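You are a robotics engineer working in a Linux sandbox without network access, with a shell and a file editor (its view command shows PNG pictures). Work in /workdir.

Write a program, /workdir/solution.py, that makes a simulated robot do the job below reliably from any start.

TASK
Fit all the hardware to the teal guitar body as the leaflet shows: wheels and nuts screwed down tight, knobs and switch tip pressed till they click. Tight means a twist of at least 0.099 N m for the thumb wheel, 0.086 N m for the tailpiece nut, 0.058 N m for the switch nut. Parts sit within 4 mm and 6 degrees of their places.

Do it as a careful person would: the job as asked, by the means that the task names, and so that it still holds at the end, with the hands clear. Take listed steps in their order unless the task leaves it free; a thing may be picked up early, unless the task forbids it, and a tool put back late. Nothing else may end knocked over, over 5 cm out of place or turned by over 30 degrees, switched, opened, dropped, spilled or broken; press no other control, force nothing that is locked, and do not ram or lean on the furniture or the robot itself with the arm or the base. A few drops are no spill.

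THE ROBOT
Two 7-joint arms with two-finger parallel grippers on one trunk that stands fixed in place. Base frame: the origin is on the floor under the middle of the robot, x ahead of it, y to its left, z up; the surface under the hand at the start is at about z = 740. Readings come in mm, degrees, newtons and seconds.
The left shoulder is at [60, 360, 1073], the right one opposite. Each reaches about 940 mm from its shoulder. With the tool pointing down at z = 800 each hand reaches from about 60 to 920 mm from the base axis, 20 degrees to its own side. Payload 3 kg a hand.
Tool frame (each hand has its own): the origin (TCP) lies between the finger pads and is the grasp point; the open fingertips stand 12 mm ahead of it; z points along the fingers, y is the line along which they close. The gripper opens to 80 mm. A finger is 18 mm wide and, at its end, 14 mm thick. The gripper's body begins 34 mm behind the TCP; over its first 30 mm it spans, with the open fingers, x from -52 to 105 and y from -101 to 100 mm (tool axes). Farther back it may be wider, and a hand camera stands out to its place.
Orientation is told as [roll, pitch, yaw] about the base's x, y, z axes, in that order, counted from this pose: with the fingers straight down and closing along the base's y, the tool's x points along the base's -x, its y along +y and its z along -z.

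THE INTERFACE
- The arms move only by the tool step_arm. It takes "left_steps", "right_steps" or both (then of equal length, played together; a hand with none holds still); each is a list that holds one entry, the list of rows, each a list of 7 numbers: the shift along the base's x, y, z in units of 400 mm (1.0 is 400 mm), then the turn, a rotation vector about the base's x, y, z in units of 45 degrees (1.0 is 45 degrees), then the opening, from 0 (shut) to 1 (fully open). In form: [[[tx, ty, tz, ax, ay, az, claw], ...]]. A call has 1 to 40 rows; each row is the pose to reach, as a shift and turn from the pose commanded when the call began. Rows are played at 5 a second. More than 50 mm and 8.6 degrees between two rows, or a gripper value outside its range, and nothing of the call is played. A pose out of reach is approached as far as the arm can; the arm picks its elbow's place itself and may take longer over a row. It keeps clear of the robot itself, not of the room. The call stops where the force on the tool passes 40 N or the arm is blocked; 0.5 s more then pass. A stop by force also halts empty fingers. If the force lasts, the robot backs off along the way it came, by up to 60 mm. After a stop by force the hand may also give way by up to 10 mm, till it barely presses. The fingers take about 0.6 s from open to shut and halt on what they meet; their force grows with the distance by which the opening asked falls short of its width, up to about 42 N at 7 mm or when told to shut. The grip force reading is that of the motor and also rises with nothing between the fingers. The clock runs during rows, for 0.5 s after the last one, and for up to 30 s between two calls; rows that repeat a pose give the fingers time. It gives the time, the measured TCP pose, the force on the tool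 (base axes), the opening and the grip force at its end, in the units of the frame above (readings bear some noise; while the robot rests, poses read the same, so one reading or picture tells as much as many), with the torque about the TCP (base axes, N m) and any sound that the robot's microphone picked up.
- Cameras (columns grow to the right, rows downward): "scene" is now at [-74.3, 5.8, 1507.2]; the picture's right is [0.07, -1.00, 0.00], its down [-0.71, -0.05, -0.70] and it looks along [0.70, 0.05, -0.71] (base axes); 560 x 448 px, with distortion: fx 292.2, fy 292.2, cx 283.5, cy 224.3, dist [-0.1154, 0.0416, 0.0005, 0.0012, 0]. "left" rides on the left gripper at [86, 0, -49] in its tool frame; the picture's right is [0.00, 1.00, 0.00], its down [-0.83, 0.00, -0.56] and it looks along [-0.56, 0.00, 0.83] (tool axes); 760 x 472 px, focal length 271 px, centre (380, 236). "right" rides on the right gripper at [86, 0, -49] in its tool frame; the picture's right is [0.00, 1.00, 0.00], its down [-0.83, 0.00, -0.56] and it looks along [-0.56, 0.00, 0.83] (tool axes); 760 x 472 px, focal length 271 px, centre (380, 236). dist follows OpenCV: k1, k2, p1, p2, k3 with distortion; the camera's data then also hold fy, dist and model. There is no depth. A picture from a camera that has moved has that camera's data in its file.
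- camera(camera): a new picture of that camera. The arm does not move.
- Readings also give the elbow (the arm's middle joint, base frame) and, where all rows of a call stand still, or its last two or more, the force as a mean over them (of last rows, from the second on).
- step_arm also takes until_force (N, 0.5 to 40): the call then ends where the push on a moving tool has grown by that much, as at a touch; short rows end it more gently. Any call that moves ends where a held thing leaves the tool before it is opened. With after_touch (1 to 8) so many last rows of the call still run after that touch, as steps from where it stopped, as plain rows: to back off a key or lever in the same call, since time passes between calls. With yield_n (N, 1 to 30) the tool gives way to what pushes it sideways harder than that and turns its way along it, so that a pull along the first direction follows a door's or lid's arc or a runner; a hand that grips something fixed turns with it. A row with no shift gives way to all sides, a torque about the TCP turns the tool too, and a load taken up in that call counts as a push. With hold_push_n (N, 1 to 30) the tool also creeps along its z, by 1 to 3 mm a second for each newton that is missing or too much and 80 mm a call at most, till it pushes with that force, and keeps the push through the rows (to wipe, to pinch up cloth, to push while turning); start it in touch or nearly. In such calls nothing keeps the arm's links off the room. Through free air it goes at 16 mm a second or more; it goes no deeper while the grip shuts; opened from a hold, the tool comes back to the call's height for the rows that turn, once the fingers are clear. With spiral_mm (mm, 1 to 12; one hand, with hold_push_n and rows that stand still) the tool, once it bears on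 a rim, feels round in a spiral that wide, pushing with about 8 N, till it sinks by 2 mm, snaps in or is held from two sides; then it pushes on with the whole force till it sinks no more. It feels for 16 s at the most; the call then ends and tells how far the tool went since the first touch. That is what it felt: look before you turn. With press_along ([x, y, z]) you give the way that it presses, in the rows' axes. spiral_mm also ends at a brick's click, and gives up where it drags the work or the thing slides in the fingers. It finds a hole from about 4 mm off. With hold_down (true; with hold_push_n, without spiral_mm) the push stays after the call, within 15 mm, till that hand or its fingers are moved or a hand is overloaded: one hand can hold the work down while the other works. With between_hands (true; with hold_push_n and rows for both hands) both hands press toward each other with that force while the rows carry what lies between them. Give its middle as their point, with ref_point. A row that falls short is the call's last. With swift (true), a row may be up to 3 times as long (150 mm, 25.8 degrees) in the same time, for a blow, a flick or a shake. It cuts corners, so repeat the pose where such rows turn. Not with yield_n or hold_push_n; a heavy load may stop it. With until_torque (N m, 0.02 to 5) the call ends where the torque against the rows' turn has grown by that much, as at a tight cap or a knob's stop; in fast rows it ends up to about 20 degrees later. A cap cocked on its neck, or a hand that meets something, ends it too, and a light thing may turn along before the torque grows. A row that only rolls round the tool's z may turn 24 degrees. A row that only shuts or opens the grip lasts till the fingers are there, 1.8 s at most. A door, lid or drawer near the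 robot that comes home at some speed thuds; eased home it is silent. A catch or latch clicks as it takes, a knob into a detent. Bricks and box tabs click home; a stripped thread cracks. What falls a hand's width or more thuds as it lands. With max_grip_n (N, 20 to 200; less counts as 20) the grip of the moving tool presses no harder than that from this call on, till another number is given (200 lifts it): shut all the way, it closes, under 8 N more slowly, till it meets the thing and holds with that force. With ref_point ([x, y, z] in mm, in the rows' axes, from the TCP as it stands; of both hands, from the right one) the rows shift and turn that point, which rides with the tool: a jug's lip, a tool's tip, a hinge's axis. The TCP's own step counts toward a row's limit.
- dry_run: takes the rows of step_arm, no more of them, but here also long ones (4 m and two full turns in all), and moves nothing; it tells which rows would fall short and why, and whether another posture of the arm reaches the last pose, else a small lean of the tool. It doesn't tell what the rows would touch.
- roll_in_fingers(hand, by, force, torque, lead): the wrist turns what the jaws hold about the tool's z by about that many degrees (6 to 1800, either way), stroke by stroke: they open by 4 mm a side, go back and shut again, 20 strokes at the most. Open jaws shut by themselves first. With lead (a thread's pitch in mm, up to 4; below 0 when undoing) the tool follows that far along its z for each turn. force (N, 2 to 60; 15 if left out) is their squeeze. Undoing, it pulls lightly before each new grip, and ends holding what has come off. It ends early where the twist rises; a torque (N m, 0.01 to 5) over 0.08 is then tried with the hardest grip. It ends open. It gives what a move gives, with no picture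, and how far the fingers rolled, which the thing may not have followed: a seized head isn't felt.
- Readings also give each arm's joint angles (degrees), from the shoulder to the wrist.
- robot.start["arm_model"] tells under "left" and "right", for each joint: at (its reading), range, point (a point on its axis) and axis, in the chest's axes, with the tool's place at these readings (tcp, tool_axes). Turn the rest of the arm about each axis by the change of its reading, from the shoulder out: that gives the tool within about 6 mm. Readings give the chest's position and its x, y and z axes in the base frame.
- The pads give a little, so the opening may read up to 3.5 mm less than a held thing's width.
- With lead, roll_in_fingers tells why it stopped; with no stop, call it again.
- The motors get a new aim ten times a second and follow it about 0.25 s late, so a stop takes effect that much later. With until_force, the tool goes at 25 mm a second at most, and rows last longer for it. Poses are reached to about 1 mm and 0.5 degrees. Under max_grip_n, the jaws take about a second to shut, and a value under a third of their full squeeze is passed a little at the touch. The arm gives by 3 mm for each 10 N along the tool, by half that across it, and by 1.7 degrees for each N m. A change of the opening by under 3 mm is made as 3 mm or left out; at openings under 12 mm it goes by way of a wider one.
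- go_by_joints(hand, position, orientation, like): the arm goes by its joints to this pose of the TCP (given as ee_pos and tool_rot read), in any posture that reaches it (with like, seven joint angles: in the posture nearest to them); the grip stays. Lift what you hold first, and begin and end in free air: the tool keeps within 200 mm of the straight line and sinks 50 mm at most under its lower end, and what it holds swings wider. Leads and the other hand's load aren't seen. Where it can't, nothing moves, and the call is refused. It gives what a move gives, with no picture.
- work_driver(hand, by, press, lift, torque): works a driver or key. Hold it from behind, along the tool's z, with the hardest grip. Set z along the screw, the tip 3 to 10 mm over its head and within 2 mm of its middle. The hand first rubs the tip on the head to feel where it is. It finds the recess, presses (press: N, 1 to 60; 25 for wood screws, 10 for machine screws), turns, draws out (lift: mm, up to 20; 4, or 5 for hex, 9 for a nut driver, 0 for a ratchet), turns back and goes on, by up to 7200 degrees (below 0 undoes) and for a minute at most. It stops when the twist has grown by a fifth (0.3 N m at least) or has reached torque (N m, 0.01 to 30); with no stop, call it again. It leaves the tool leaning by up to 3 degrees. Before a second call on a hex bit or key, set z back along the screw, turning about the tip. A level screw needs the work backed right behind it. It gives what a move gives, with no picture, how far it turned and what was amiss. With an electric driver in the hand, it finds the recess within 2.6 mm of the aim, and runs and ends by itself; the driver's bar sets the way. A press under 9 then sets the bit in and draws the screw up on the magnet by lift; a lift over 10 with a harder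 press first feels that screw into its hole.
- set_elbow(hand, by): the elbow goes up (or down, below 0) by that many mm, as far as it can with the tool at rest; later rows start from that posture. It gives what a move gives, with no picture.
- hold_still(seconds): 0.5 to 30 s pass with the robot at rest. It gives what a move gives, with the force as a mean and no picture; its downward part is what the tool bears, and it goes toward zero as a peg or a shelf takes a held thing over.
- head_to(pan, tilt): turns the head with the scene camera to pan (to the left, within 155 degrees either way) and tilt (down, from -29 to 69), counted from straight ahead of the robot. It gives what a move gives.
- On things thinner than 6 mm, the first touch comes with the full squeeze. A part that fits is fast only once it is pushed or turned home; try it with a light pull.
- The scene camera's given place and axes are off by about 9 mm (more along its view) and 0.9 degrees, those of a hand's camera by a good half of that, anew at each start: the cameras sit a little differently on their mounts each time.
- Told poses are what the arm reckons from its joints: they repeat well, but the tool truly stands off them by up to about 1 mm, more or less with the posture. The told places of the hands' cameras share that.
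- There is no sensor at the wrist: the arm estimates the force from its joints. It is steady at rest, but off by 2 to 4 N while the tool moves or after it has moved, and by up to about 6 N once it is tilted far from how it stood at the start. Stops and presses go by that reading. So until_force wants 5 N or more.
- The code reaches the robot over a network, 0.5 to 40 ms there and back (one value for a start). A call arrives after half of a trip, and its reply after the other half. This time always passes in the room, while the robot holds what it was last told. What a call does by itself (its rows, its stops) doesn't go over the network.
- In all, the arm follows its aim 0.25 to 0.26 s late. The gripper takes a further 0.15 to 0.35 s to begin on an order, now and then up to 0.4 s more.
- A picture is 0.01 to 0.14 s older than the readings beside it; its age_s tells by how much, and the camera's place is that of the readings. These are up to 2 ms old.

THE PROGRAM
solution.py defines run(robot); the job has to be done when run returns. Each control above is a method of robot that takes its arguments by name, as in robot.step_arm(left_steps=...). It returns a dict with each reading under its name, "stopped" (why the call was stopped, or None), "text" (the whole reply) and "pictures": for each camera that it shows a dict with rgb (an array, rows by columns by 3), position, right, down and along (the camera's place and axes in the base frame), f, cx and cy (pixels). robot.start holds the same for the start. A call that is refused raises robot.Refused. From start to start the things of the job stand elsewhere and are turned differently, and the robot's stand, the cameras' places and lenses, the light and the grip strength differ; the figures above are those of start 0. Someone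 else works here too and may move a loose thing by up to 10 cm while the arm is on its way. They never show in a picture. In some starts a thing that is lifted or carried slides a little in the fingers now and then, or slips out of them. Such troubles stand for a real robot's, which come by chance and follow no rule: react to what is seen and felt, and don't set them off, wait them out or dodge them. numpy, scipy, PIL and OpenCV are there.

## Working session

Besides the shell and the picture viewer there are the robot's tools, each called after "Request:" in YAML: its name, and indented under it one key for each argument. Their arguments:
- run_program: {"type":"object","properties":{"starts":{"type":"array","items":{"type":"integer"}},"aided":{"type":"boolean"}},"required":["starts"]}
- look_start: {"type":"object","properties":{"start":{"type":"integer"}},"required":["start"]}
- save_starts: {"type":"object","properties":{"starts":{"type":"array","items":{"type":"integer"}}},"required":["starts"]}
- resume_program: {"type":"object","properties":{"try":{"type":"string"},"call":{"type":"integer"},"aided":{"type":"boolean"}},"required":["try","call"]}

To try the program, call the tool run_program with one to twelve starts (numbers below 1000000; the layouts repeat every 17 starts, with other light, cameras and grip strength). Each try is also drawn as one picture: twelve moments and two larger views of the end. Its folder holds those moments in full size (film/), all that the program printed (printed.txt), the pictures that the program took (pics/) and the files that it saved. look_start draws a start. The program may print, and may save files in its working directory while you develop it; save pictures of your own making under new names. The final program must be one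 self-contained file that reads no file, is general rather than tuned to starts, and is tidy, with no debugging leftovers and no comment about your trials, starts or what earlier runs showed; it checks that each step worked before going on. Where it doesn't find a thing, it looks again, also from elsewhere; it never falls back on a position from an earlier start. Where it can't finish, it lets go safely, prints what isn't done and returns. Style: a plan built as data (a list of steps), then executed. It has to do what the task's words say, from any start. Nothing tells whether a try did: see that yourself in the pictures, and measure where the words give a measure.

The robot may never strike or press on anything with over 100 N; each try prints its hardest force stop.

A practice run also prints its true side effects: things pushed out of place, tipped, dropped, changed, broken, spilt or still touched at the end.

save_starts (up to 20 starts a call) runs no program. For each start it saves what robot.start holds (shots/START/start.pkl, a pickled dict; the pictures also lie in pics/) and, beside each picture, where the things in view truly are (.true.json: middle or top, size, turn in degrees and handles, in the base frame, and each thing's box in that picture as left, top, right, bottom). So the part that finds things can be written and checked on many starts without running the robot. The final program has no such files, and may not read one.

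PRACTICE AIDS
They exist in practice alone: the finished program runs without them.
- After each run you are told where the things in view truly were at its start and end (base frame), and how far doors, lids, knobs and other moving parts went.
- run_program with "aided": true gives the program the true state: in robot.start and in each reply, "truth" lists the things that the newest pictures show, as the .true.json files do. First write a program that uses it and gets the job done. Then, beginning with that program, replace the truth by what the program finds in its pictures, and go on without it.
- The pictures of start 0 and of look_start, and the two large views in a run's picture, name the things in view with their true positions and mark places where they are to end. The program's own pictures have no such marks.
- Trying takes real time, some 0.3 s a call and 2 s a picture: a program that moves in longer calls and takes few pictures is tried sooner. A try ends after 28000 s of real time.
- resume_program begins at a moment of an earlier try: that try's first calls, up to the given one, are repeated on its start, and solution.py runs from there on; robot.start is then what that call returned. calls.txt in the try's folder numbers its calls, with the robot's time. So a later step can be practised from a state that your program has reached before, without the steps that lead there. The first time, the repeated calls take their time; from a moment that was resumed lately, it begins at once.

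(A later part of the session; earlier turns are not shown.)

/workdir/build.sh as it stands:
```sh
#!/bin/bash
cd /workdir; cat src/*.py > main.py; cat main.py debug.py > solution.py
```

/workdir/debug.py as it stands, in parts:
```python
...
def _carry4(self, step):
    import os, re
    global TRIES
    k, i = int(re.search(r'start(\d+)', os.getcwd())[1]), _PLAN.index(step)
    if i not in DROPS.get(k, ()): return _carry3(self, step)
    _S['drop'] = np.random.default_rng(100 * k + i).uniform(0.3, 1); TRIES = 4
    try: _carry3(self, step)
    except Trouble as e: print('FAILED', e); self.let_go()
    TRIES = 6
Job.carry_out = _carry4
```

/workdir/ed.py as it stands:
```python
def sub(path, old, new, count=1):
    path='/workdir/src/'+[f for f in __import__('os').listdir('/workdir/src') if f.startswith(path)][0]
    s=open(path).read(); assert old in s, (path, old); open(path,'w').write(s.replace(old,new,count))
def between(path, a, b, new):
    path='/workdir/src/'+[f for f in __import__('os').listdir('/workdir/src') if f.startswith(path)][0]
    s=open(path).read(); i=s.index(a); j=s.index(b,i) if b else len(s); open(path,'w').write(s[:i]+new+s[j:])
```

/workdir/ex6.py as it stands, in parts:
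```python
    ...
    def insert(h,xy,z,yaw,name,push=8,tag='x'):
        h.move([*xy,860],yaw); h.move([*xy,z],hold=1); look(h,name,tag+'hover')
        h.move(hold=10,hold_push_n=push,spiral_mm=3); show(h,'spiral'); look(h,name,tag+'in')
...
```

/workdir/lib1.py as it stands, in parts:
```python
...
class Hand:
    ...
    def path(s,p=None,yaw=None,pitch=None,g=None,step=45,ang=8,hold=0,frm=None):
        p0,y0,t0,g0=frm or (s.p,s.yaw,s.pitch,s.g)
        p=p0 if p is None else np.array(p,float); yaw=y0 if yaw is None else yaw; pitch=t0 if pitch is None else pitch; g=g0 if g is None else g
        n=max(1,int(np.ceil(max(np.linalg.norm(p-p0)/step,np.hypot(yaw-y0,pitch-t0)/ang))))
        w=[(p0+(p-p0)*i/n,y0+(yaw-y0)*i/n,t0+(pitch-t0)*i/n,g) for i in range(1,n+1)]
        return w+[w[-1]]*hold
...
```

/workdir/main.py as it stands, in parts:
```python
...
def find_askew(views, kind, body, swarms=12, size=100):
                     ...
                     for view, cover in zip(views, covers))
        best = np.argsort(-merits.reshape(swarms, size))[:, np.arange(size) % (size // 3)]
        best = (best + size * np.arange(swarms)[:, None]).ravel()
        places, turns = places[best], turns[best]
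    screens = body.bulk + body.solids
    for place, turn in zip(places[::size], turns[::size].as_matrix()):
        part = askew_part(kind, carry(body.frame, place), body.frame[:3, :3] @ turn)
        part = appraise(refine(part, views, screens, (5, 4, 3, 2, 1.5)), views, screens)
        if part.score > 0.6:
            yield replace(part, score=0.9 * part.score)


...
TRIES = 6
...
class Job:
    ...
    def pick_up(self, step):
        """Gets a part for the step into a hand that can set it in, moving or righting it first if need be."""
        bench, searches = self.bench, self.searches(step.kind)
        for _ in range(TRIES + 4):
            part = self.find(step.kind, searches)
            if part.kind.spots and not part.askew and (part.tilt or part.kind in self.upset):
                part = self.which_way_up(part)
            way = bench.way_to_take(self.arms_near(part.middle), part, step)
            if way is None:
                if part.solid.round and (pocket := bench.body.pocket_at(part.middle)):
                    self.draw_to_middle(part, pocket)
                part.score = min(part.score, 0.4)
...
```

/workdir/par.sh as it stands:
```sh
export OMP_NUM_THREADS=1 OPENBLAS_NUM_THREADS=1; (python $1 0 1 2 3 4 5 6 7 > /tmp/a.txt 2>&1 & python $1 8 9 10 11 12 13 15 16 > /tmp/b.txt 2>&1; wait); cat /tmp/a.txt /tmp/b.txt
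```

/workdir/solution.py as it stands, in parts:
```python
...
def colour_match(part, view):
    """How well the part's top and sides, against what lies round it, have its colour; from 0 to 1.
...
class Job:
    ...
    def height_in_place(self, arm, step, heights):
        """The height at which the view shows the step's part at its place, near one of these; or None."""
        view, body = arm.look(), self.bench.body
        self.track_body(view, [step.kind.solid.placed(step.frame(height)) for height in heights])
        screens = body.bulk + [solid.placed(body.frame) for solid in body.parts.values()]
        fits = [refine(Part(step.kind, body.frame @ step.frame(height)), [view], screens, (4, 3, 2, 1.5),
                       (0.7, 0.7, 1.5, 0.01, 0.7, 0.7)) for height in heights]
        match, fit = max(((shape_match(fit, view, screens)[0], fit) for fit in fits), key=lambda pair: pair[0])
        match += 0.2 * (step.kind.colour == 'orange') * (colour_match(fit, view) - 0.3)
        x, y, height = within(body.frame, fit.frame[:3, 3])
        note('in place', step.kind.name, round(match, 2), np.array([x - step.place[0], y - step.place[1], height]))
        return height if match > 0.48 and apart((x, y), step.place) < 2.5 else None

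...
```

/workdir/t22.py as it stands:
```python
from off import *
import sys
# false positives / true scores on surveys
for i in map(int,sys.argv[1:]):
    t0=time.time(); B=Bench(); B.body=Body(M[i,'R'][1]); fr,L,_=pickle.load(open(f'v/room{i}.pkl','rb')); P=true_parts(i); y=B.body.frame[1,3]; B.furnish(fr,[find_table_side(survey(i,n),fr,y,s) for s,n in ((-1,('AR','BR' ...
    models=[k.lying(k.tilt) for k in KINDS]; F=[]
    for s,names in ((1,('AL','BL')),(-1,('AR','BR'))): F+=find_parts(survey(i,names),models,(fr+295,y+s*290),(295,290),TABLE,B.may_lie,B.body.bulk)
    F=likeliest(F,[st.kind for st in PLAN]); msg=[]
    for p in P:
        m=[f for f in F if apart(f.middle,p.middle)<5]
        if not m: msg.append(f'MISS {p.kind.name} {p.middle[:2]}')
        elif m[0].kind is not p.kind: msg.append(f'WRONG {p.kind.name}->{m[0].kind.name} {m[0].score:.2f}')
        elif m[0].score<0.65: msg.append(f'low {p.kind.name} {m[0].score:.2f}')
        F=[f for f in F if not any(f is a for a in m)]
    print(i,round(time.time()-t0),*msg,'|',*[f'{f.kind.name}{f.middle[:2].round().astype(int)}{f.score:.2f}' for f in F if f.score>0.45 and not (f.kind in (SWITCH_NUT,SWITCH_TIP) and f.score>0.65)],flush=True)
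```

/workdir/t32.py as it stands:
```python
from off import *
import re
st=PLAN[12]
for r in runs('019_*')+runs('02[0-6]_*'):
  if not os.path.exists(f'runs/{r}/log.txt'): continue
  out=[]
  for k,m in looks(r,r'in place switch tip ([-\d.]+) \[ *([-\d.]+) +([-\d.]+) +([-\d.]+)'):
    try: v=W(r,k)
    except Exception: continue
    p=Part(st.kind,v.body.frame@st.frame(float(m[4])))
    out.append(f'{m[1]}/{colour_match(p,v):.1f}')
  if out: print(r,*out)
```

```bash
cd /workdir; cat > /tmp/e.py <<'E'
import sys; sys.path.insert(0,'/workdir')
from ed import *
sub('45',"        if part.score > 0.6:\n            yield replace","        if part.score > 0.68:\n            yield replace")
sub('70',"TRIES = 6","TRIES = 8")
sub('70',"for _ in range(TRIES + 4):","for _ in range(TRIES + 2):")
E
python3 /tmp/e.py; sed -i 's/    TRIES = 6$/    TRIES = 8/; s/uniform(0.3, 1); TRIES = 4/uniform(0.3, 1); TRIES = 6/' debug.py; ./build.sh; time ./par.sh t22.py | cut -c1-300; python t32.py | cut -c1-200
```

```text
0 23 |
1 24 |
2 26 |
3 25 |
4 26 low tailpiece nut 0.62 low black knob 0.59 | switch nut[ 652 -318]0.64 switch tip[ 500 -468]0.46
5 31 |
6 26 low tailpiece nut 0.65 low tailpiece nut 0.64 |
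7 25 low black knob 0.64 |
8 29 low tailpiece 0.64 low black knob 0.64 |
9 24 low cream knob 0.64 low black knob 0.61 |
10 32 |
11 26 |
12 26 |
13 30 |
15 27 |
16 26 |
019_start0 0.59/1.0 0.67/1.0 0.65/1.0 0.45/1.0
019_start1 0.47/0.9 0.49/1.0
019_start10 0.73/1.0 0.61/1.0
019_start11 0.67/1.0 0.66/1.0
019_start14 0.53/1.0 0.52/1.0
019_start15 0.20/0.0 0.33/0.0 0.37/0.0 0.30/0.0 0.34/0.0 0.28/0.0 0.30/0.0 0.62/1.0 0.57/1.0
019_start16 0.48/1.0 0.67/1.0
019_start2 0.63/1.0 0.51/1.0
019_start5 0.64/1.0 0.59/1.0
019_start8 0.47/1.0 0.54/1.0
020_start16 0.69/1.0 0.74/1.0
020_start2 0.72/1.0 0.79/1.0
020_start8 0.72/1.0 0.46/1.0 0.63/1.0
022_start12 0.20/0.0 0.20/0.0 0.24/0.0 0.28/0.0 0.18/0.0 0.15/0.0
022_start5 0.12/0.0 0.42/0.0 0.07/0.0 0.80/1.0 0.84/1.0
022_start7 0.69/1.0 0.72/1.0
022_start8 0.09/0.0 0.18/0.0 0.35/0.0 0.69/1.0 0.78/1.0
026_start17 0.81/1.0 0.83/1.0
026_start18 0.75/1.0 0.73/1.0 0.72/1.0 0.70/1.0
026_start19 0.49/1.0 0.68/1.0
026_start22 0.71/1.0 0.80/1.0
026_start23 0.09/0.0 0.22/0.0 0.09/0.0 0.74/1.0 0.63/1.0
026_start24 0.25/0.0 0.25/0.0 0.15/0.0 0.27/0.0 0.17/0.0 0.14/0.0 0.72/1.0 0.73/1.0
026_start25 0.18/0.0 0.32/0.0 0.53/0.0 0.53/0.0 0.22/0.0 0.35/0.0 0.58/0.0 0.34/0.0 0.14/0.0 0.40/0.0 0.53/0.0 0.48/0.0 0.12/0.0 0.40/0.0 0.51/0.0 0.41/0.0 0.16/0.0 0.45/0.0 0.51/0.0 0.49/0.0
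026_start26 0.72/1.0 0.71/1.0
026_start27 0.62/0.7 0.62/0.6
real	3m41.032s
user	6m52.851s
sys	0m11.165s
```

```bash
cd /workdir; cat > /tmp/e.py <<'E'
import sys; sys.path.insert(0,'/workdir')
from ed import *
sub('70',"match += 0.2 * (step.kind.colour == 'orange') * (colour_match(fit, view) - 0.3)","match += 0.4 * (step.kind.colour == 'orange') * (colour_match(fit, view) - 0.5)")
E
python3 /tmp/e.py; ./build.sh; cat >> solution.py <<'E'
DROPS = {29:[1,6,8], 30:[7,9,13], 31:[4,6,9], 32:[0,8,15], 33:[3,7,10], 34:[2,8,11], 35:[6,9,12], 36:[5,7,14], 37:[0,9,16], 38:[3,6,8], 39:[7,10,13], 40:[1,8,11]}
E
python -c "import solution"; rm -rf src_027; cp -r src src_027; df -h . | tail -1
```

```text
/dev/vda        252G  8.1G   74G  10% /
```

Request:
run_program:
  starts: [29,30,31,32,33,34]
  aided: true

```text
start 29: the program ran to its end; ended at 1629 s after 964 calls; force stops 0; side effects: none; picture: runs/027_start29/film.png
truly, at the start (base frame, mm): guitar body middle [574.0, -2.0, 775.0], turned -93.0 degrees; gold pickup middle [474.0, 449.0, 755.0], turned -87.0 degrees; pickup ring middle [717.0, 394.0, 744.0], turned -29.0 degrees; black pickup middle [451.0, 375.0, 755.0], turned -85.0 degrees; pickup ring middle [574.0, 305.0, 744.0], turned -16.0 degrees; guitar bridge middle [828.0, 237.0, 747.0], turned -37.0 degrees; tailpiece middle [841.0, 323.0, 746.0], turned 91.0 degrees; switch ring middle [579.0, -373.0, 759.0], turned -78.0 degrees; thumb wheel middle [382.0, -25.0, 744.0], turned -137.0 degrees; tailpiece nut middle [635.0, -363.0, 745.0], turned 91.0 degrees; thumb wheel middle [401.0, -266.0, 744.0], turned 121.0 degrees; tailpiece nut middle [556.0, -284.0, 745.0], turned 114.0 degrees; cream knob middle [473.0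, -383.0, 748.0], turned 35.0 degrees; cream knob middle [748.0, -411.0, 748.0], turned 12.0 degrees; black knob middle [521.0, -424.0, 748.0], turned 3.0 degrees; black knob middle [450.0, -243.0, 748.0], turned -156.0 degrees
truly, at the end (base frame, mm): guitar body middle [572.0, -1.0, 775.0], turned -92.0 degrees; gold pickup middle [569.0, -78.0, 781.0], turned -92.0 degrees; pickup ring middle [570.0, -78.0, 786.0], turned 88.0 degrees; black pickup middle [572.0, 3.0, 781.0], turned 87.0 degrees; pickup ring middle [573.0, 4.0, 786.0], turned -93.0 degrees; guitar bridge middle [576.0, 58.0, 800.0], turned -93.0 degrees; tailpiece middle [578.0, 110.0, 791.0], turned 87.0 degrees; switch ring middle [655.0, -126.0, 783.0], turned 25.0 degrees; thumb wheel middle [612.0, 57.0, 789.0], turned -82.0 degrees; tailpiece nut middle [537.0, 112.0, 802.0], turned 30.0 degrees; thumb wheel middle [539.0, 60.0, 789.0], turned 58.0 degrees; tailpiece nut middle [619.0, 108.0, 802.0], turned -48.0 degrees; cream knob middle [473.0, -383.0, 748.0], turned 35.0 degrees; cream knob middle [748.0, -411.0, 748.0], turned 12.0 degrees; black knob middle [521.0, -424.0, 748.0], turned 3.0 degrees; black knob middle [450.0, -243.0, 748.0], turned -156.0 degrees
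[162] thumb wheel: the thumb wheel has left the fingers; looking again
[960] black pickup: the black pickup has left the fingers; looking again
[1144] pickup ring: the pickup ring has left the fingers; looking again
[1261] pickup ring: the left hand was stopped on its way; looking again
[1262] pickup ring: the pickup ring has left the fingers; looking again
[1418] switch ring: the guitar body is not where it was; looking again
[1446] switch ring: the guitar body is not where it was; looking again
[1475] switch ring: the guitar body is not where it was; looking again
[1505] switch ring: the guitar body is not where it was; looking again
[1534] switch ring: the guitar body is not where it was; looking again
[1564] switch ring: the guitar body is not where it was; looking again
[1595] switch ring: the guitar body is not where it was; looking again
[1624] switch ring: the guitar body is not where it was; looking again
[1624] Stopping: the switch ring could not be fitted.
[1629] Not done: switch ring, switch nut, switch tip, cream knob, cream knob, black knob, black knob

start 30: the program ran to its end; ended at 2230 s after 1449 calls; force stops 0; side effects: none; picture: runs/027_start30/film.png
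truly, at the start (base frame, mm): guitar body middle [449.0, -69.0, 775.0], turned -88.0 degrees; gold pickup middle [383.0, 362.0, 755.0], turned -105.0 degrees; pickup ring middle [425.0, 195.0, 744.0], turned 152.0 degrees; black pickup middle [384.0, 286.0, 755.0], turned -92.0 degrees; pickup ring middle [316.0, 197.0, 744.0], turned 168.0 degrees; guitar bridge middle [631.0, 331.0, 747.0], turned -160.0 degrees; tailpiece middle [521.0, 296.0, 746.0], turned 152.0 degrees; switch ring middle [352.0, -345.0, 759.0], turned -68.0 degrees; thumb wheel middle [534.0, -296.0, 744.0], turned -68.0 degrees; tailpiece nut middle [332.0, -433.0, 745.0], turned -110.0 degrees; thumb wheel middle [362.0, -493.0, 744.0], turned 71.0 degrees; tailpiece nut middle [527.0, -359.0, 745.0], turned 160.0 degrees; cream knob middle [552.0, -425.0, 748.0], turned -93.0 degrees; cream knob middle [293.0, -368.0, 748.0], turned 103.0 degrees; black knob middle [452.0, -340.0, 748.0], turned 9.0 degrees; black knob middle [710.0, -459.0, 748.0], turned -45.0 degrees
truly, at the end (base frame, mm): guitar body middle [448.0, -70.0, 775.0], turned -88.0 degrees; gold pickup middle [452.0, -147.0, 781.0], turned -88.0 degrees; pickup ring middle [449.0, -66.0, 786.0], turned 92.0 degrees; black pickup middle [449.0, -65.0, 781.0], turned -88.0 degrees; pickup ring middle [452.0, -147.0, 786.0], turned 91.0 degrees; guitar bridge middle [447.0, -11.0, 800.0], turned -88.0 degrees; tailpiece middle [445.0, 41.0, 791.0], turned 92.0 degrees; switch ring middle [540.0, -187.0, 783.0], turned 26.0 degrees; thumb wheel middle [484.0, -9.0, 789.0], turned 133.0 degrees; tailpiece nut middle [405.0, 40.0, 802.0], turned -158.0 degrees; thumb wheel middle [410.0, -12.0, 789.0], turned 58.0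 degrees; tailpiece nut middle [487.0, 43.0, 802.0], turned 106.0 degrees; cream knob middle [352.0, -36.0, 793.0], turned -107.0 degrees; cream knob middle [358.0, 43.0, 793.0], turned 52.0 degrees; black knob middle [344.0, 82.0, 793.0], turned -19.0 degrees; black knob middle [322.0, 7.0, 793.0], turned -118.0 degrees
[151] thumb wheel: the thumb wheel has left the fingers; looking again
[869] black pickup: the black pickup has left the fingers; looking again
[907] black pickup: the black pickup is not seated; looking again
[942] black pickup: the black pickup is not seated; looking again
[1101] gold pickup: the gold pickup has left the fingers; looking again
[1249] pickup ring: the pickup ring has left the fingers; looking again
[1624] cream knob: the cream knob has left the fingers; looking again
[1726] cream knob: something lies where a part was to be put down; looking again
[1817] cream knob: the cream knob has left the fingers; looking again
[2230] All the hardware is fitted.

start 31: the program ran to its end; ended at 2602 s after 1565 calls; force stops 0; side effects: none; picture: runs/027_start31/film.png
truly, at the start (base frame, mm): guitar body middle [515.0, -68.0, 775.0], turned -90.0 degrees; gold pickup middle [425.0, 224.0, 755.0], turned 115.0 degrees; pickup ring middle [502.0, 417.0, 744.0], turned -169.0 degrees; black pickup middle [589.0, 218.0, 755.0], turned -168.0 degrees; pickup ring middle [602.0, 397.0, 744.0], turned -110.0 degrees; guitar bridge middle [695.0, 171.0, 747.0], turned 90.0 degrees; tailpiece middle [722.0, 250.0, 746.0], turned -174.0 degrees; switch ring middle [481.0, -431.0, 759.0], turned -95.0 degrees; thumb wheel middle [583.0, -357.0, 744.0], turned -25.0 degrees; tailpiece nut middle [342.0, -454.0, 745.0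], turned -133.0 degrees; thumb wheel middle [449.0, -335.0, 744.0], turned 145.0 degrees; tailpiece nut middle [319.0, -117.0, 745.0], turned 77.0 degrees; cream knob middle [524.0, -368.0, 748.0], turned -162.0 degrees; cream knob middle [392.0, -457.0, 748.0], turned 146.0 degrees; black knob middle [349.0, -504.0, 748.0], turned 100.0 degrees; black knob middle [334.0, -231.0, 748.0], turned 22.0 degrees
truly, at the end (base frame, mm): guitar body middle [515.0, -68.0, 775.0], turned -90.0 degrees; gold pickup middle [425.0, 224.0, 755.0], turned 115.0 degrees; pickup ring middle [502.0, 417.0, 744.0], turned -169.0 degrees; black pickup middle [589.0, 218.0, 755.0], turned -168.0 degrees; pickup ring middle [602.0, 397.0, 744.0], turned -110.0 degrees; guitar bridge middle [517.0, -9.0, 800.0], turned -90.0 degrees; tailpiece middle [516.0, 44.0, 791.0], turned -90.0 degrees; switch ring middle [481.0, -431.0, 759.0], turned -95.0 degrees; thumb wheel middle [479.0, -8.0, 789.0], turned -67.0 degrees; tailpiece nut middle [487.0, -128.0, 787.0], turned -143.0 degrees; thumb wheel middle [553.0, -8.0, 789.0], turned -8.0 degrees; tailpiece nut middle [556.0, 44.0, 802.0], turned -22.0 degrees; cream knob middle [524.0, -368.0, 748.0], turned -162.0 degrees; cream knob middle [392.0, -457.0, 748.0], turned 146.0 degrees; black knob middle [349.0, -504.0, 748.0], turned 100.0 degrees; black knob middle [334.0, -231.0, 748.0], turned 22.0 degrees
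[505] tailpiece nut: the tailpiece nut has left the fingers; looking again
[850] tailpiece nut: the fingers did not get hold of the tailpiece nut; looking again
[1113] tailpiece nut: the fingers did not get hold of the tailpiece nut; looking again
[1346] tailpiece nut: the fingers did not get hold of the tailpiece nut; looking again
[1720] tailpiece nut: the fingers did not get hold of the tailpiece nut; looking again
[1898] tailpiece nut: the fingers did not get hold of the tailpiece nut; looking again
[2185] tailpiece nut: the fingers did not get hold of the tailpiece nut; looking again
[2406] tailpiece nut: the fingers did not get hold of the tailpiece nut; looking again
[2598] tailpiece nut: the fingers did not get hold of the tailpiece nut; looking again
[2598] Stopping: the tailpiece nut could not be fitted.
[2602] Not done: tailpiece nut, black pickup, gold pickup, pickup ring, pickup ring, switch ring, switch nut, switch tip, cream knob, cream knob, black knob, black knob

start 32: the program ran to its end; ended at 1642 s after 1059 calls; force stops 0; side effects: none; picture: runs/027_start32/film.png
truly, at the start (base frame, mm): guitar body middle [618.0, -65.0, 775.0], turned -91.0 degrees; gold pickup middle [509.0, 216.0, 755.0], turned -67.0 degrees; pickup ring middle [494.0, 390.0, 744.0], turned -165.0 degrees; black pickup middle [676.0, 199.0, 755.0], turned 2.0 degrees; pickup ring middle [693.0, 354.0, 744.0], turned 32.0 degrees; guitar bridge middle [821.0, 108.0, 747.0], turned 173.0 degrees; tailpiece middle [861.0, 315.0, 746.0], turned 133.0 degrees; switch ring middle [508.0, -451.0, 759.0], turned -82.0 degrees; thumb wheel middle [642.0, -479.0, 744.0], turned -84.0 degrees; tailpiece nut middle [662.0, -354.0, 745.0], turned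 -130.0 degrees; thumb wheel middle [564.0, -370.0, 744.0], turned -48.0 degrees; tailpiece nut middle [588.0, -531.0, 745.0], turned -107.0 degrees; cream knob middle [468.0, -525.0, 748.0], turned 93.0 degrees; cream knob middle [581.0, -429.0, 748.0], turned 113.0 degrees; black knob middle [599.0, -296.0, 748.0], turned 166.0 degrees; black knob middle [482.0, -349.0, 748.0], turned 92.0 degrees
truly, at the end (base frame, mm): guitar body middle [618.0, -65.0, 775.0], turned -91.0 degrees; gold pickup middle [618.0, -142.0, 781.0], turned -90.0 degrees; pickup ring middle [617.0, -142.0, 786.0], turned -91.0 degrees; black pickup middle [618.0, -60.0, 781.0], turned 89.0 degrees; pickup ring middle [619.0, -60.0, 786.0], turned 89.0 degrees; guitar bridge middle [620.0, -5.0, 800.0], turned -91.0 degrees; tailpiece middle [621.0, 48.0, 791.0], turned -91.0 degrees; switch ring middle [702.0, -187.0, 783.0], turned 36.0 degrees; thumb wheel middle [583.0, -5.0, 789.0], turned -119.0 degrees; tailpiece nut middle [579.0, 47.0, 802.0], turned 169.0 degrees; thumb wheel middle [657.0, -6.0, 789.0], turned 162.0 degrees; tailpiece nut middle [661.0, 46.0, 802.0], turned -151.0 degrees; cream knob middle [532.0, 52.0, 793.0], turned 62.0 degrees; cream knob middle [523.0, -26.0, 793.0], turned 111.0 degrees; black knob middle [495.0, 19.0, 793.0], turned 149.0 degrees; black knob middle [521.0, 92.0, 793.0], turned -98.0 degrees
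[130] tailpiece: the tailpiece has left the fingers; looking again
[935] pickup ring: the pickup ring has left the fingers; looking again
[1425] black knob: the black knob has left the fingers; looking again
[1642] All the hardware is fitted.

start 33: the program ran to its end; ended at 1953 s after 1245 calls; force stops 0; side effects: none; picture: runs/027_start33/film.png
truly, at the start (base frame, mm): guitar body middle [516.0, -89.0, 775.0], turned -90.0 degrees; gold pickup middle [484.0, 166.0, 755.0], turned -96.0 degrees; pickup ring middle [596.0, 213.0, 744.0], turned -29.0 degrees; black pickup middle [445.0, 356.0, 755.0], turned 54.0 degrees; pickup ring middle [589.0, 425.0, 744.0], turned 82.0 degrees; guitar bridge middle [770.0, 138.0, 747.0], turned 154.0 degrees; tailpiece middle [352.0, 256.0, 746.0], turned 139.0 degrees; switch ring middle [497.0, -472.0, 759.0], turned -73.0 degrees; thumb wheel middle [360.0, -373.0, 744.0], turned 103.0 degrees; tailpiece nut middle [617.0, -505.0, 745.0], turned -80.0 degrees; thumb wheel middle [614.0, -335.0, 744.0], turned 166.0 degrees; tailpiece nut middle [308.0, -297.0, 745.0], turned -119.0 degrees; cream knob middle [333.0, -138.0, 748.0], turned 143.0 degrees; cream knob middle [317.0, -228.0, 748.0], turned 169.0 degrees; black knob middle [562.0, -475.0, 748.0], turned -69.0 degrees; black knob middle [723.0, -418.0, 748.0], turned -56.0 degrees
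truly, at the end (base frame, mm): guitar body middle [516.0, -89.0, 775.0], turned -90.0 degrees; gold pickup middle [517.0, -167.0, 781.0], turned 90.0 degrees; pickup ring middle [516.0, -85.0, 786.0], turned -91.0 degrees; black pickup middle [517.0, -86.0, 781.0], turned 90.0 degrees; pickup ring middle [517.0, -165.0, 786.0], turned 90.0 degrees; guitar bridge middle [516.0, -29.0, 800.0], turned -90.0 degrees; tailpiece middle [516.0, 22.0, 791.0], turned 91.0 degrees; switch ring middle [604.0, -209.0, 783.0], turned 77.0 degrees; thumb wheel middle [553.0, -29.0, 789.0], turned -40.0 degrees; tailpiece nut middle [557.0, 23.0, 802.0], turned -131.0 degrees; thumb wheel middle [479.0, -30.0, 789.0], turned 122.0 degrees; tailpiece nut middle [475.0, 22.0, 802.0], turned 168.0 degrees; cream knob middle [420.0, -52.0, 793.0], turned 84.0 degrees; cream knob middle [428.0, 26.0, 793.0], turned 94.0 degrees; black knob middle [391.0, -8.0, 793.0], turned -68.0 degrees; black knob middle [416.0, 66.0, 793.0], turned -26.0 degrees
[164] thumb wheel: the thumb wheel has left the fingers; looking again
[576] bridge: the bridge has left the fingers; looking again
[1021] gold pickup: the gold pickup has left the fingers; looking again
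[1218] pickup ring: the left hand was stopped on its way; looking again
[1219] pickup ring: the pickup ring has left the fingers; looking again
[1296] switch ring: the switch ring has left the fingers; looking again
[1368] switch nut: the switch nut has left the fingers; looking again
[1497] switch nut: the switch nut is not on its thread; looking again
[1953] All the hardware is fitted.

start 34: the program ran to its end; ended at 2557 s after 1663 calls; force stops 0; side effects: none; picture: runs/027_start34/film.png
truly, at the start (base frame, mm): guitar body middle [621.0, 81.0, 775.0], turned 90.0 degrees; gold pickup middle [765.0, 524.0, 755.0], turned -18.0 degrees; pickup ring middle [745.0, 356.0, 744.0], turned 104.0 degrees; black pickup middle [929.0, 378.0, 755.0], turned 4.0 degrees; pickup ring middle [559.0, 343.0, 744.0], turned 142.0 degrees; guitar bridge middle [845.0, 345.0, 747.0], turned -7.0 degrees; tailpiece middle [636.0, 486.0, 746.0], turned 162.0 degrees; switch ring middle [638.0, -309.0, 759.0], turned -78.0 degrees; thumb wheel middle [545.0, -201.0, 744.0], turned 77.0 degrees; tailpiece nut middle [688.0, -189.0, 745.0], turned -15.0 degrees; thumb wheel middle [819.0, -276.0, 744.0], turned 132.0 degrees; tailpiece nut middle [704.0, -251.0, 745.0], turned 51.0 degrees; cream knob middle [615.0, -177.0, 748.0], turned 106.0 degrees; cream knob middle [490.0, -151.0, 748.0], turned -121.0 degrees; black knob middle [491.0, -362.0, 748.0], turned 21.0 degrees; black knob middle [781.0, -217.0, 748.0], turned 64.0 degrees
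truly, at the end (base frame, mm): guitar body middle [624.0, 77.0, 775.0], turned 89.0 degrees; gold pickup middle [625.0, 154.0, 781.0], turned -92.0 degrees; pickup ring middle [625.0, 154.0, 786.0], turned 86.0 degrees; black pickup middle [622.0, 72.0, 781.0], turned 89.0 degrees; pickup ring middle [622.0, 73.0, 786.0], turned -91.0 degrees; guitar bridge middle [621.0, 18.0, 800.0], turned -91.0 degrees; tailpiece middle [622.0, -35.0, 791.0], turned 89.0 degrees; switch ring middle [539.0, 199.0, 783.0], turned -109.0 degrees; thumb wheel middle [659.0, 16.0, 789.0], turned 15.0 degrees; tailpiece nut middle [580.0, -35.0, 802.0], turned 30.0 degrees; thumb wheel middle [585.0, 17.0, 789.0], turned 176.0 degrees; tailpiece nut middle [662.0, -36.0, 802.0], turned 151.0 degrees; cream knob middle [709.0, -41.0, 793.0], turned -134.0 degrees; cream knob middle [718.0, 37.0, 793.0], turned -2.0 degrees; black knob middle [720.0, -81.0, 793.0], turned 121.0 degrees; black knob middle [747.0, -7.0, 793.0], turned -177.0 degrees
[316] thumb wheel: the thumb wheel has left the fingers; looking again
[1027] pickup ring: the pickup ring has left the fingers; looking again
[1232] switch nut: the switch nut has left the fingers; looking again
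[1330] switch nut: the fingers did not get hold of the switch nut; looking again
[1589] switch nut: the fingers did not get hold of the switch nut; looking again
[1895] switch nut: the switch nut could not be picked up; looking again
[2093] switch nut: the fingers did not get hold of the switch nut; looking again
[2258] switch nut: the fingers did not get hold of the switch nut; looking again
[2258] FAILED the switch nut could not be fitted
[2557] Not done: switch nut
```

```bash
cd /workdir; cat lg.sh; ./lg.sh 027_start29 1130 1480 200
```

```text
#!/bin/bash
# lg.sh run t0 t1 [width]
awk -v a=$2 -v b=$3 '{t=substr($1,2)+0} t>=a&&t<=b' runs/$1/log.txt | grep -v "\] stock" | sed 's/ r[0-9]*\]/]/; s/; the commanded pose.*//; s/  */ /g' | cut -c1-${4:-170}
[1132 #655] look 68 left [716.7 394.2 797. 61.6 0. ] [ 38 56 -48 98 52 51 29]
[1132 #655] inspect pickup ring [716.8 394.1 744.5] [ 0.1 -0.3 0.1] 0.92 [('pickup ring', 0.92), ('black pickup', 0.0), ('gold pickup', 0.29)]
[1137 #657] took pickup ring [-0.3 0.1 0.4 -0.3 0. ] 48.70
[1141 #660] DROPPED pickup ring [597.5 68.9 839.3 8.2 -0.3]
[1144 #661] PRINT pickup ring: the pickup ring has left the fingers; looking again
[1147 #666] look 69 left [592.6 73. 898.8 0. 10. ] [ 67 35 -45 105 32 62 7]
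[1147 #666] body anew [573.2 3.7 781.9] -92.27 0.88
[1157 #672] look 70 right [586.4 -66.4 897.7 0.1 10.1] [-94 -59 107 103 60 79 -7]
[1157 #672] body anew [572.7 4.6 783. ] -92.41 0.82
[1166 #676] look 71 right [573. 5.3 869.7 -3.6 -0.2] [-86 -63 108 105 66 67 2]
[1166 #676] track [572.5 4.9 782.8] -92.43 0.81
[1166 #676] in place pickup ring 0.40 [ 0.2 0.3 -1. ]
[1168 #680] look 72 right [572.7 4.6 868.8 8.5 0.2] [-86 -62 109 105 65 67 -9]
[1168 #680] track [572.6 5.1 783. ] -92.42 0.82
[1168 #680] in place pickup ring 0.38 [0.7 0.3 0.1]
[1174 #684] look 73 right [572.7 4.2 869.8 152.4 0.1] [ -94 -48 123 106 49 55 -146]
[1174 #684] track [572.9 5.2 782.9] -92.39 0.80
[1174 #684] in place pickup ring 0.37 [-0.2 -0.2 -0.1]
[1183 #690] look 74 left [563.7 117.7 916.3 0.1 9.9] [ 73 28 -52 116 30 60 5]
[1185 #694] look 75 left [634.5 18.6 889. -0.2 25.2] [ 51 54 -37 70 37 91 12]
[1185 #694] way pickup ring [631.9 166.5 788.8] 0 left Grip(turn=180, pitch=0, skew=0, along=0, room=7, righting=0, wall=-1, rise=6) [703.6 246.3 753.1 30. 0.5]
[1194 #699] look 76 left [595.3 149.8 836.5 -65.1 0.2] [ 58 32 -36 120 30 37 -64]
[1194 #699] inspect pickup ring [632.5 168.7 788.8] [ 0.6 2.2 -0. ] 0.69 [('pickup ring', 0.69)]
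[1199 #701] took pickup ring [ 0.5 -0.4 0.7 0.5 0.2] 7.70
[1214 #711] look 77 left [649.9 330.5 917. -0.2 10. ] [ 50 36 -53 108 31 64 -18]
[1216 #715] look 78 left [720.2 229.9 889.1 0.2 25.1] [ 33 58 -40 63 33 95 -4]
[1216 #715] way pickup ring [595.2 353.4 744.1] 0 left Grip(turn=270, pitch=0, skew=0, along=0, room=7, righting=0, wall=0, rise=0.0) None
[1227 #720] look 79 left [595.8 353.7 796.5 54.8 0.1] [ 56 44 -52 125 57 41 18]
[1227 #720] inspect pickup ring [595.3 353.4 744.4] [ 0.1 -0.1 0.3] 0.96 [('pickup ring', 0.96), ('black pickup', 0.0), ('gold pickup', 0.3)]
[1231 #722] took pickup ring [ 0.6 -0.4 -0.1 0.2 -0.2] 48.70
[1237 #727] look 80 left [573.2 4.9 839.3 -2.2 -0.1] [ 76 42 -44 108 41 46 7]
[1237 #727] hold 0.88 [ 0.1 0. -0.1] [0.2 0. 0.1] 48.70
[1237 #727] track [573.3 4. 782.6] -92.35 0.85
[1242 #730] lowered True 0.68 [-0.2 -0. 0.7 -0.3 -0.3] 3.00
[1247 #736] look 81 left [573.9 4.8 836.2 -7.5 0. ] [ 74 42 -43 108 40 45 2]
[1247 #736] track [573.1 3.9 782.4] -92.37 0.86
[1247 #736] in place pickup ring 0.90 [-0.5 -0.4 0.4]
[1247 #736] DONE pickup ring
[1247 #736] way pickup ring [684.8 281.5 744.1] 0 left Grip(turn=270, pitch=0, skew=0, along=0, room=7, righting=0, wall=0, rise=0.0) None
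[1253 #741] look 82 left [685.5 282.3 797.3 -59.5 0.1] [ 39 44 -33 106 36 41 -75]
[1253 #741] inspect pickup ring [684.7 281.6 744.2] [-0.1 0. 0.1] 0.95 [('pickup ring', 0.95), ('black pickup', 0.07), ('gold pickup', 0.0)]
[1257 #743] took pickup ring [-0.2 0.1 -0.1 0. 0.1] 48.70
[1261 #746] > step_arm stopped in row 8 (left hand): the held thing left the tool
[1261 #746] PRINT pickup ring: the left hand was stopped on its way; looking again
[1262 #747] PRINT pickup ring: the pickup ring has left the fingers; looking again
[1264 #751] look 83 left [591.7 73.9 899.2 0.1 10.1] [ 70 37 -48 105 35 63 5]
[1264 #751] body anew [573.4 3.9 782.1] -92.30 0.88
[1273 #757] look 84 right [586.9 -65.7 898.2 -0. 10. ] [-93 -62 104 103 62 81 -7]
[1273 #757] body anew [572.8 4.7 783.1] -92.40 0.83
[1284 #761] look 85 right [570. -76.6 868.7 86.2 0.2] [-88 -53 111 115 60 59 -94]
[1284 #761] track [573.1 4.9 783.4] -92.46 0.80
[1284 #761] in place pickup ring 0.33 [-0.6 -0.1 -0. ]
[1288 #765] look 86 right [569.4 -77.6 869.8 2.2 -0.1] [-84 -62 105 115 68 66 -13]
[1288 #765] track [572.8 5.3 783.4] -92.45 0.81
[1288 #765] in place pickup ring 0.36 [0.2 0.5 0.5]
[1294 #769] look 87 right [569.4 -77.7 869.1 146. 0. ] [ -92 -46 117 116 53 53 -150]
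[1294 #769] track [573.3 4.7 783.1] -92.28 0.79
[1294 #769] in place pickup ring 0.30 [ 0.4 -0.3 -1.5]
[1303 #775] look 88 left [569.4 77. 916.2 -0.1 9.8] [ 75 32 -52 110 33 62 6]
[1312 #781] look 89 right [641.3 -23.1 889.4 0.3 25.1] [-118 -69 114 66 63 103 3]
[1312 #781] way pickup ring [615.3 58.8 801.7] 0 left Grip(turn=0, pitch=0, skew=0, along=0, room=7, righting=0, wall=-1, rise=6) [ 508.4 -270.9 753. -60. 0. ]
[1326 #788] look 90 left [ 578.5 70.5 863. -108.6 0.2] [ 150 -51 -115 114 -58 57 -44]
[1326 #788] inspect pickup ring [616.1 58.8 800.3] [ 0.8 -0. -1.4] 0.91 [('pickup ring', 0.91)]
[1330 #790] took pickup ring [-0.5 -0.3 0.3 -0.1 0. ] 7.90
[1331 #791] unwind left [148.8, -51.5, -113.6, 113.4, -58.0, 57.8, -44.7]
[1361 #804] look 91 right [ 509.6 -199.6 916.7 -0.1 10.1] [-80 -61 91 129 63 81 -24]
[1363 #808] look 92 right [ 581.2 -300.8 889.7 0.1 24.9] [-112 -63 103 107 53 92 -30]
[1363 #808] way pickup ring [ 544.7 -249.2 744.4] 0 right Grip(turn=270, pitch=0, skew=0, along=0, room=7, righting=0, wall=0, rise=0.0) None
[1372 #813] look 93 right [ 545.2 -249.3 795.6 30. -0.2] [-94 -62 111 130 79 57 -65]
[1372 #813] inspect pickup ring [ 544.5 -249. 744.8] [-0.2 0.2 0.4] 0.87 [('pickup ring', 0.87), ('black pickup', 0.03), ('gold pickup', 0.0)]
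[1377 #815] took pickup ring [-0.4 0. 0.3 -0.2 0.1] 48.70
[1381 #820] look 94 right [569.5 -77.1 839.5 -2.2 0.4] [-86 -66 106 114 73 67 -10]
[1381 #820] hold 0.83 [ 0.5 -0. -0.3] [-0.1 0. -0.2] 48.70
[1381 #820] track [572.6 5.2 783.4] -92.56 0.80
[1386 #823] lowered True 0.22 [-0.1 0.5 0.2 -0. 0.3] 0.60
[1393 #829] look 95 right [568.6 -76.8 837.8 86.1 0.1] [-88 -58 112 115 67 60 -96]
[1393 #829] track [573.1 4.6 783. ] -92.44 0.62
[1393 #829] in place pickup ring 0.87 [-0.4 -0.3 0.7]
[1393 #829] DONE pickup ring
[1393 #829] way switch ring [ 579.4 -372.2 759.2] 0 right Grip(turn=0, pitch=0, skew=0, along=0, room=7, righting=0, wall=0, rise=0.0) None
[1399 #834] look 96 right [ 579.6 -371.3 808.5 -0. 0.3] [-109 -65 108 126 78 61 -48]
[1399 #834] inspect switch ring [ 580.3 -371.4 759.4] [0.9 0.7 0.2] 0.75 [('switch ring', 0.75)]
[1404 #836] took switch ring [ 0.1 -0.2 -0.3 -0. 0. ] 34.30
[1409 #841] look 97 right [ 654.5 -123.6 832.8 102.9 0. ] [-105 -62 116 102 64 62 -116]
[1409 #841] hold 0.75 [ 0. 0.1 -0.6] [ 0. -0.9 0. ] 34.30
[1409 #841] track [573.1 5.1 782.9] -92.43 0.68
[1414 #844] lowered True 6.52 [ 0.9 0. 0.7 0.3 -0. ] 0.00
[1418 #850] look 98 right [ 654. -123.6 836.6 114.4 0. ] [-105 -60 117 102 62 61 -127]
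[1418 #850] track [573.3 4.3 783.1] -92.42 0.41
[1418 #850] PRINT switch ring: the guitar body is not where it was; looking again
[1428 #856] look 99 left [592.4 74.5 899.7 0.3 10.1] [ 34 26 -7 107 9 56 22]
[1428 #856] body anew [573.1 3.8 782.2] -92.28 0.87
[1436 #862] look 100 right [586.3 -66.3 898.8 0.1 10.2] [-91 -70 98 102 69 88 -10]
[1436 #862] body anew [572.7 4.9 783.1] -92.42 0.82
[1446 #866] look 101 right [ 653.7 -123.9 837.2 114.8 0.1] [-102 -67 111 102 70 66 -130]
[1446 #866] track [573. 4.4 783.1] -92.40 0.42
[1446 #866] PRINT switch ring: the guitar body is not where it was; looking again
[1456 #872] look 102 left [592. 75. 899.8 -0.4 10.2] [ 33 26 -7 107 9 56 21]
[1456 #872] body anew [573.2 3.8 782.1] -92.27 0.89
[1465 #878] look 103 right [586.6 -65.5 898.4 0.1 9.8] [-90 -76 94 102 75 92 -11]
[1465 #878] body anew [572.6 5. 782.8] -92.41 0.84
[1475 #882] look 104 right [ 653.7 -123.3 837.6 114.5 0.1] [-100 -74 105 101 76 73 -131]
[1475 #882] track [573.4 4.5 783.2] -92.50 0.41
[1475 #882] PRINT switch ring: the guitar body is not where it was; looking again
```

```bash
cd /workdir; cat off.py; ./lg.sh 027_start31 495 1120 330 | grep -v "look [0-9]" | head -70
```

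```text
from main import *
import vlib,pickle,glob,os,time
np.set_printoptions(precision=2,suppress=True,linewidth=200)
def V(run,name,mount=np.zeros(6)):
    p=vlib.load(run,name)
    if 'dist' in p: v=View(p); v.truth=p['truth']; return v
    n='left' if np.linalg.norm(p['arm']['left_ee_pos']-p['position'])<np.linalg.norm(p['arm']['right_ee_pos']-p['position']) else 'right'
    v=View(p,p['arm'][n+'_ee_pos'],p['arm'][n+'_finger_gap'],mount); v.truth=p['truth']; v.hand=n; return v
def SV(i,name,mount=np.zeros(6)): return V(os.path.basename(glob.glob(f'runs/01[01]_start{i}')[0]),name,mount)
def overlay(v,edges,s=2,box=None,col=(255,0,0),im=None):
    if im is None: im=cv2.resize(v.picture['rgb'],None,fx=s,fy=s,interpolation=cv2.INTER_CUBIC)
    for a in v.project(edges[:,:3]): cv2.circle(im,tuple(np.round((a+0.5)*s-0.5).astype(int).tolist()),1 if s>2 else 0,col,-1)
    return im if box is None else im[box[1]*s:box[3]*s,box[0]*s:box[2]*s]
NAMES={'guitar bridge':BRIDGE,**{k.name:k for k in KINDS}}
M=pickle.load(open('mounts.pkl','rb'))
def survey(i,names=('AL','AR','BL','BR')): return [SV(i,n,M[i,n[-1]][0]) for n in names]
def true_parts(i):
    T={(t['name'],tuple(t['centre'])):t for t in SV(i,'S').truth}
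    for v in survey(i):
        for t in v.truth:
            if not any(k[0]==t['name'] and np.linalg.norm(np.subtract(k[1],t['centre']))<3 for k in T): T[t['name'],tuple(t['centre'])]=t
    return [NAMES[t['name']].lying(NAMES[t['name']].tilt,(*t['centre'][:2],740),t['yaw']) for t in T.values() if t['name'] in NAMES]
def rayof(v,u,w): return v.camera[:3,:3]@[(u-379.5)/v.picture['f'],(w-235.5)/v.picture['f'],1]
def hitz(v,u,w,z): d=rayof(v,u,w); return v.eye+d*(z-v.eye[2])/d[2]
def tri(obs):
    A=0;b=0
    for v,u,w in obs:
        d=rayof(v,u,w); d/=np.linalg.norm(d); P=np.eye(3)-np.outer(d,d); A=A+P; b=b+P@v.eye
    return np.linalg.solve(A,b)
KN={k.name:k for k in KINDS}
def W(run,k,mount=None):
    d=pickle.load(open(f'runs/{run}/v{k:03d}.pkl','rb')); p=d['pic']; p['rgb']=cv2.imread(f'runs/{run}/v{k:03d}.png')[...,::-1].copy()
    v=View(p,d['aim'][:3],d['gap'],d['mount'] if mount is None else mount); v.d=d; v.truth=d['truth']
    v.held=d['held'] and Part(KN[d['held'][0]],d['held'][1]@pose(yaw=90 if run<'020' and not KN[d['held'][0]].solid.round else 0)); v.body=Body(d['body'])
    for st in (PLAN[:d['done']] if isinstance(d['done'],int) else [PLAN[i] for i in d['done']]): v.body.parts[st]=st.kind.solid.placed(st.frame(st.seat))
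    return v

def looks(run,pat):
    import re
    k=None
    for l in open(f'runs/{run}/log.txt'):
        m=re.search(r'\] look (\d+)',l)
        if m: k=int(m[1])
        m=re.search(pat,l)
        if m: yield k,m
def runs(pat): return [d[5:] for d in sorted(glob.glob('runs/'+pat))]
def crop(v,c,h=32,s=3,E=None,label=None):
    u,w=v.project(np.asarray(c,float)).astype(int); u=int(np.clip(u,h,760-h)); w=int(np.clip(w,h,472-h))
    im=overlay(v,np.zeros((0,6)) if E is None else E,s,(u-h,w-h,u+h,w+h),(0,255,255)).copy()
    if label is not None: cv2.putText(im,str(label),(3,14),0,0.45,(255,0,0),1)
    return im
[497 #274] took tailpiece nut [-0.4 0.2 0.1 0.1 0.4] 20.70
[502 #277] DROPPED tailpiece nut [519.2 -51.3 839.4 -42.4 10. ]
[505 #278] PRINT tailpiece nut: the tailpiece nut has left the fingers; looking again
[516 #284] body anew [517.1 -63.1 783.1] -89.97 0.87
[525 #290] body anew [516. -63.5 782.4] -90.03 0.84
[539 #294] track [515.7 -63. 782.5] -90.01 0.79
[539 #294] in place tailpiece nut 0.24 [ 0.2 -0. 15.4]
[542 #298] track [515.9 -63.3 782.5] -89.98 0.91
[542 #298] in place tailpiece nut 0.18 [-0.4 -0.2 14.4]
[547 #302] track [516.1 -63.2 782.2] -89.92 0.86
[547 #302] in place tailpiece nut 0.21 [ 0. -0. 22.7]
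[555 #310] way tailpiece nut [ 319.4 -117.8 745.3] 0 right Grip(turn=45, pitch=0, skew=0, along=0, room=7, righting=0, wall=0, rise=0.0) None
[564 #315] inspect tailpiece nut [ 319.6 -117.2 745.2] [ 0.2 0.6 -0. ] 0.65 [('tailpiece nut', 0.65), ('thumb wheel', 0.0), ('switch nut', 0.38), ('cream knob', 0.16), ('black knob', 0.31)]
[569 #317] took tailpiece nut [-0.2 -0.2 -0.4 -0. 0.1] 21.10
[574 #322] hold 0.75 [-1.2 -0.2 0.9] [-0. 0.9 -0. ] 21.10
[574 #322] track [515.7 -63.1 782.8] -90.09 0.80
[578 #325] lowered True 22.52 [ 0.3 -0.7 0.3 -0.2 -0.2] 1.40
[595 #326] > step_arm the right tool went since the first touch: [-0.2, -0.1, -0.9] / stopped in row 10 (right hand): it sank and bears again, or is held from two sides
[595 #326] spiral 19.52 [ 0.2 -0.8 -2.7 -3.7 -0.2] 2.30
[599 #332] track [515.6 -63.2 782.5] -89.95 0.83
[599 #332] in place tailpiece nut 0.64 [ 0.4 0.1 21.6]
[615 #338] stroke 20 288.00 -0.01 [-0. 0.1 -0.7]
[626 #343] stroke 20 288.00 -0.01 [-0. 0.2 -0.7]
[635 #348] stroke 20 288.00 -0.07 [-0. -0.3 -1.1]
[645 #353] stroke 20 288.00 -0.02 [-0. -0.1 -1. ]
[656 #358] stroke 20 288.00 -0.01 [-0.1 -0.1 -1. ]
[666 #363] stroke 20 288.00 -0.10 [-0. -0.5 -0.1]
[676 #368] stroke 20 288.00 0.14 [-0.9 -0.7 -1.5]
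[686 #373] stroke 20 288.00 -0.07 [-0.2 0.2 -0.6]
[694 #378] stroke 34 12 0.09 [ 0.1 0.1 -0.1]
[699 #381] stroke 34 12 0.24 [ 0.2 -0. -0.1]
[704 #384] stroke 34 12 0.31 [ 0.1 1. -0.2]
[707 #389] track [515.7 -63.2 782.7] -90.01 0.82
[707 #389] in place tailpiece nut 0.61 [-0. -0. 14.3]
[707 #389] DONE tailpiece nut
[772 #434] unwind right [-133.1, -57.6, 122.9, 81.1, 42.9, 92.2, -15.4]
[818 #466] body anew [516.9 -63.1 783.1] -89.87 0.88
[827 #472] body anew [515.7 -63.6 782.5] -89.95 0.85
[827 #472] way tailpiece nut [ 539.9 -130.9 777.3] 90 right Grip(turn=90, pitch=0, skew=0, along=0, room=7, righting=0, wall=0, rise=0.0) [ 494.5 -299.5 768.8 -30. -0. ]
[844 #477] inspect tailpiece nut [ 539.5 -130.7 777.3] [-0.4 0.2 -0. ] 0.51 [('tailpiece nut', 0.51)]
[848 #479] took tailpiece nut [ 0.1 -0.6 0.7 -0.3 0.3] 0.00
[850 #480] PRINT tailpiece nut: the fingers did not get hold of the tailpiece nut; looking again
[859 #487] body anew [516.9 -63.3 783.1] -89.88 0.87
[869 #493] body anew [515.7 -63.6 782.5] -89.93 0.85
[882 #497] track [515.5 -63.2 782.9] -90.02 0.79
[882 #497] in place tailpiece nut 0.22 [ 0.1 0.2 15.3]
[886 #501] track [515.2 -63.5 782.4] -90.05 0.82
[886 #501] in place tailpiece nut 0.28 [-0.3 0.1 14.6]
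[891 #505] track [515.6 -63.3 782.4] -89.94 0.87
[891 #505] in place tailpiece nut 0.18 [-0.2 0.1 14.5]
[977 #583] body anew [516.8 -63.3 783.1] -89.88 0.87
[987 #589] body anew [515.6 -63.7 782.5] -89.98 0.84
[987 #589] way tailpiece nut [ 484.7 -151. 777.4] 90 right Grip(turn=90, pitch=0, skew=0, along=0, room=7, righting=0, wall=0, rise=0.0) [ 466.5 -299.5 768.7 0. -0. ]
[1003 #594] inspect tailpiece nut [ 485.1 -149.5 777.4] [0.4 1.5 0. ] 0.56 [('tailpiece nut', 0.0)]
[1012 #600] body anew [516.9 -63.4 783. ] -89.88 0.88
[1021 #606] body anew [516. -63.7 782.2] -89.97 0.84
[1021 #606] way tailpiece nut [ 485.2 -151.3 777.1] 90 right Grip(turn=90, pitch=0, skew=0, along=0, room=7, righting=0, wall=0, rise=0.0) [ 466.5 -299.5 769. 0. -0. ]
[1035 #611] inspect tailpiece nut [ 485.2 -149.5 777.1] [0. 1.9 0. ] 0.60 [('tailpiece nut', 0.0)]
[1044 #617] body anew [516.7 -63.2 783.1] -89.84 0.87
[1049 #619] unwind right [-153.3, 64.0, 119.3, 156.7, -53.4, 77.1, 6.0]
[1061 #625] body anew [515.7 -63.7 782.4] -89.98 0.84
[1061 #625] way tailpiece nut [ 500.6 -192.6 777.2] 90 right Grip(turn=90, pitch=0, skew=0, along=0, room=7, righting=0, wall=0, rise=0.0) [ 494.5 -299.5 768.9 -30. 0. ]
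[1073 #630] inspect tailpiece nut [ 512.7 -183.4 777.2] [12.1 9.2 -0. ] 0.67 [('tailpiece nut', 0.0)]
[1083 #636] body anew [516.9 -63.3 782.9] -89.85 0.88
[1092 #642] body anew [515.7 -63.5 782.5] -89.95 0.84
[1092 #642] way tailpiece nut [ 541.7 -130.8 777.3] 90 right Grip(turn=90, pitch=0, skew=0, along=0, room=7, righting=0, wall=0, rise=0.0) [ 494.5 -299.5 768.8 -30. 0. ]
[1107 #647] inspect tailpiece nut [ 539.1 -130.7 777.3] [-2.7 0.1 -0. ] 0.47 [('tailpiece nut', 0.47)]
[1111 #649] took tailpiece nut [ 1. 0.8 -0.6 -0.2 0.4] 0.00
[1113 #650] PRINT tailpiece nut: the fingers did not get hold of the tailpiece nut; looking again
```

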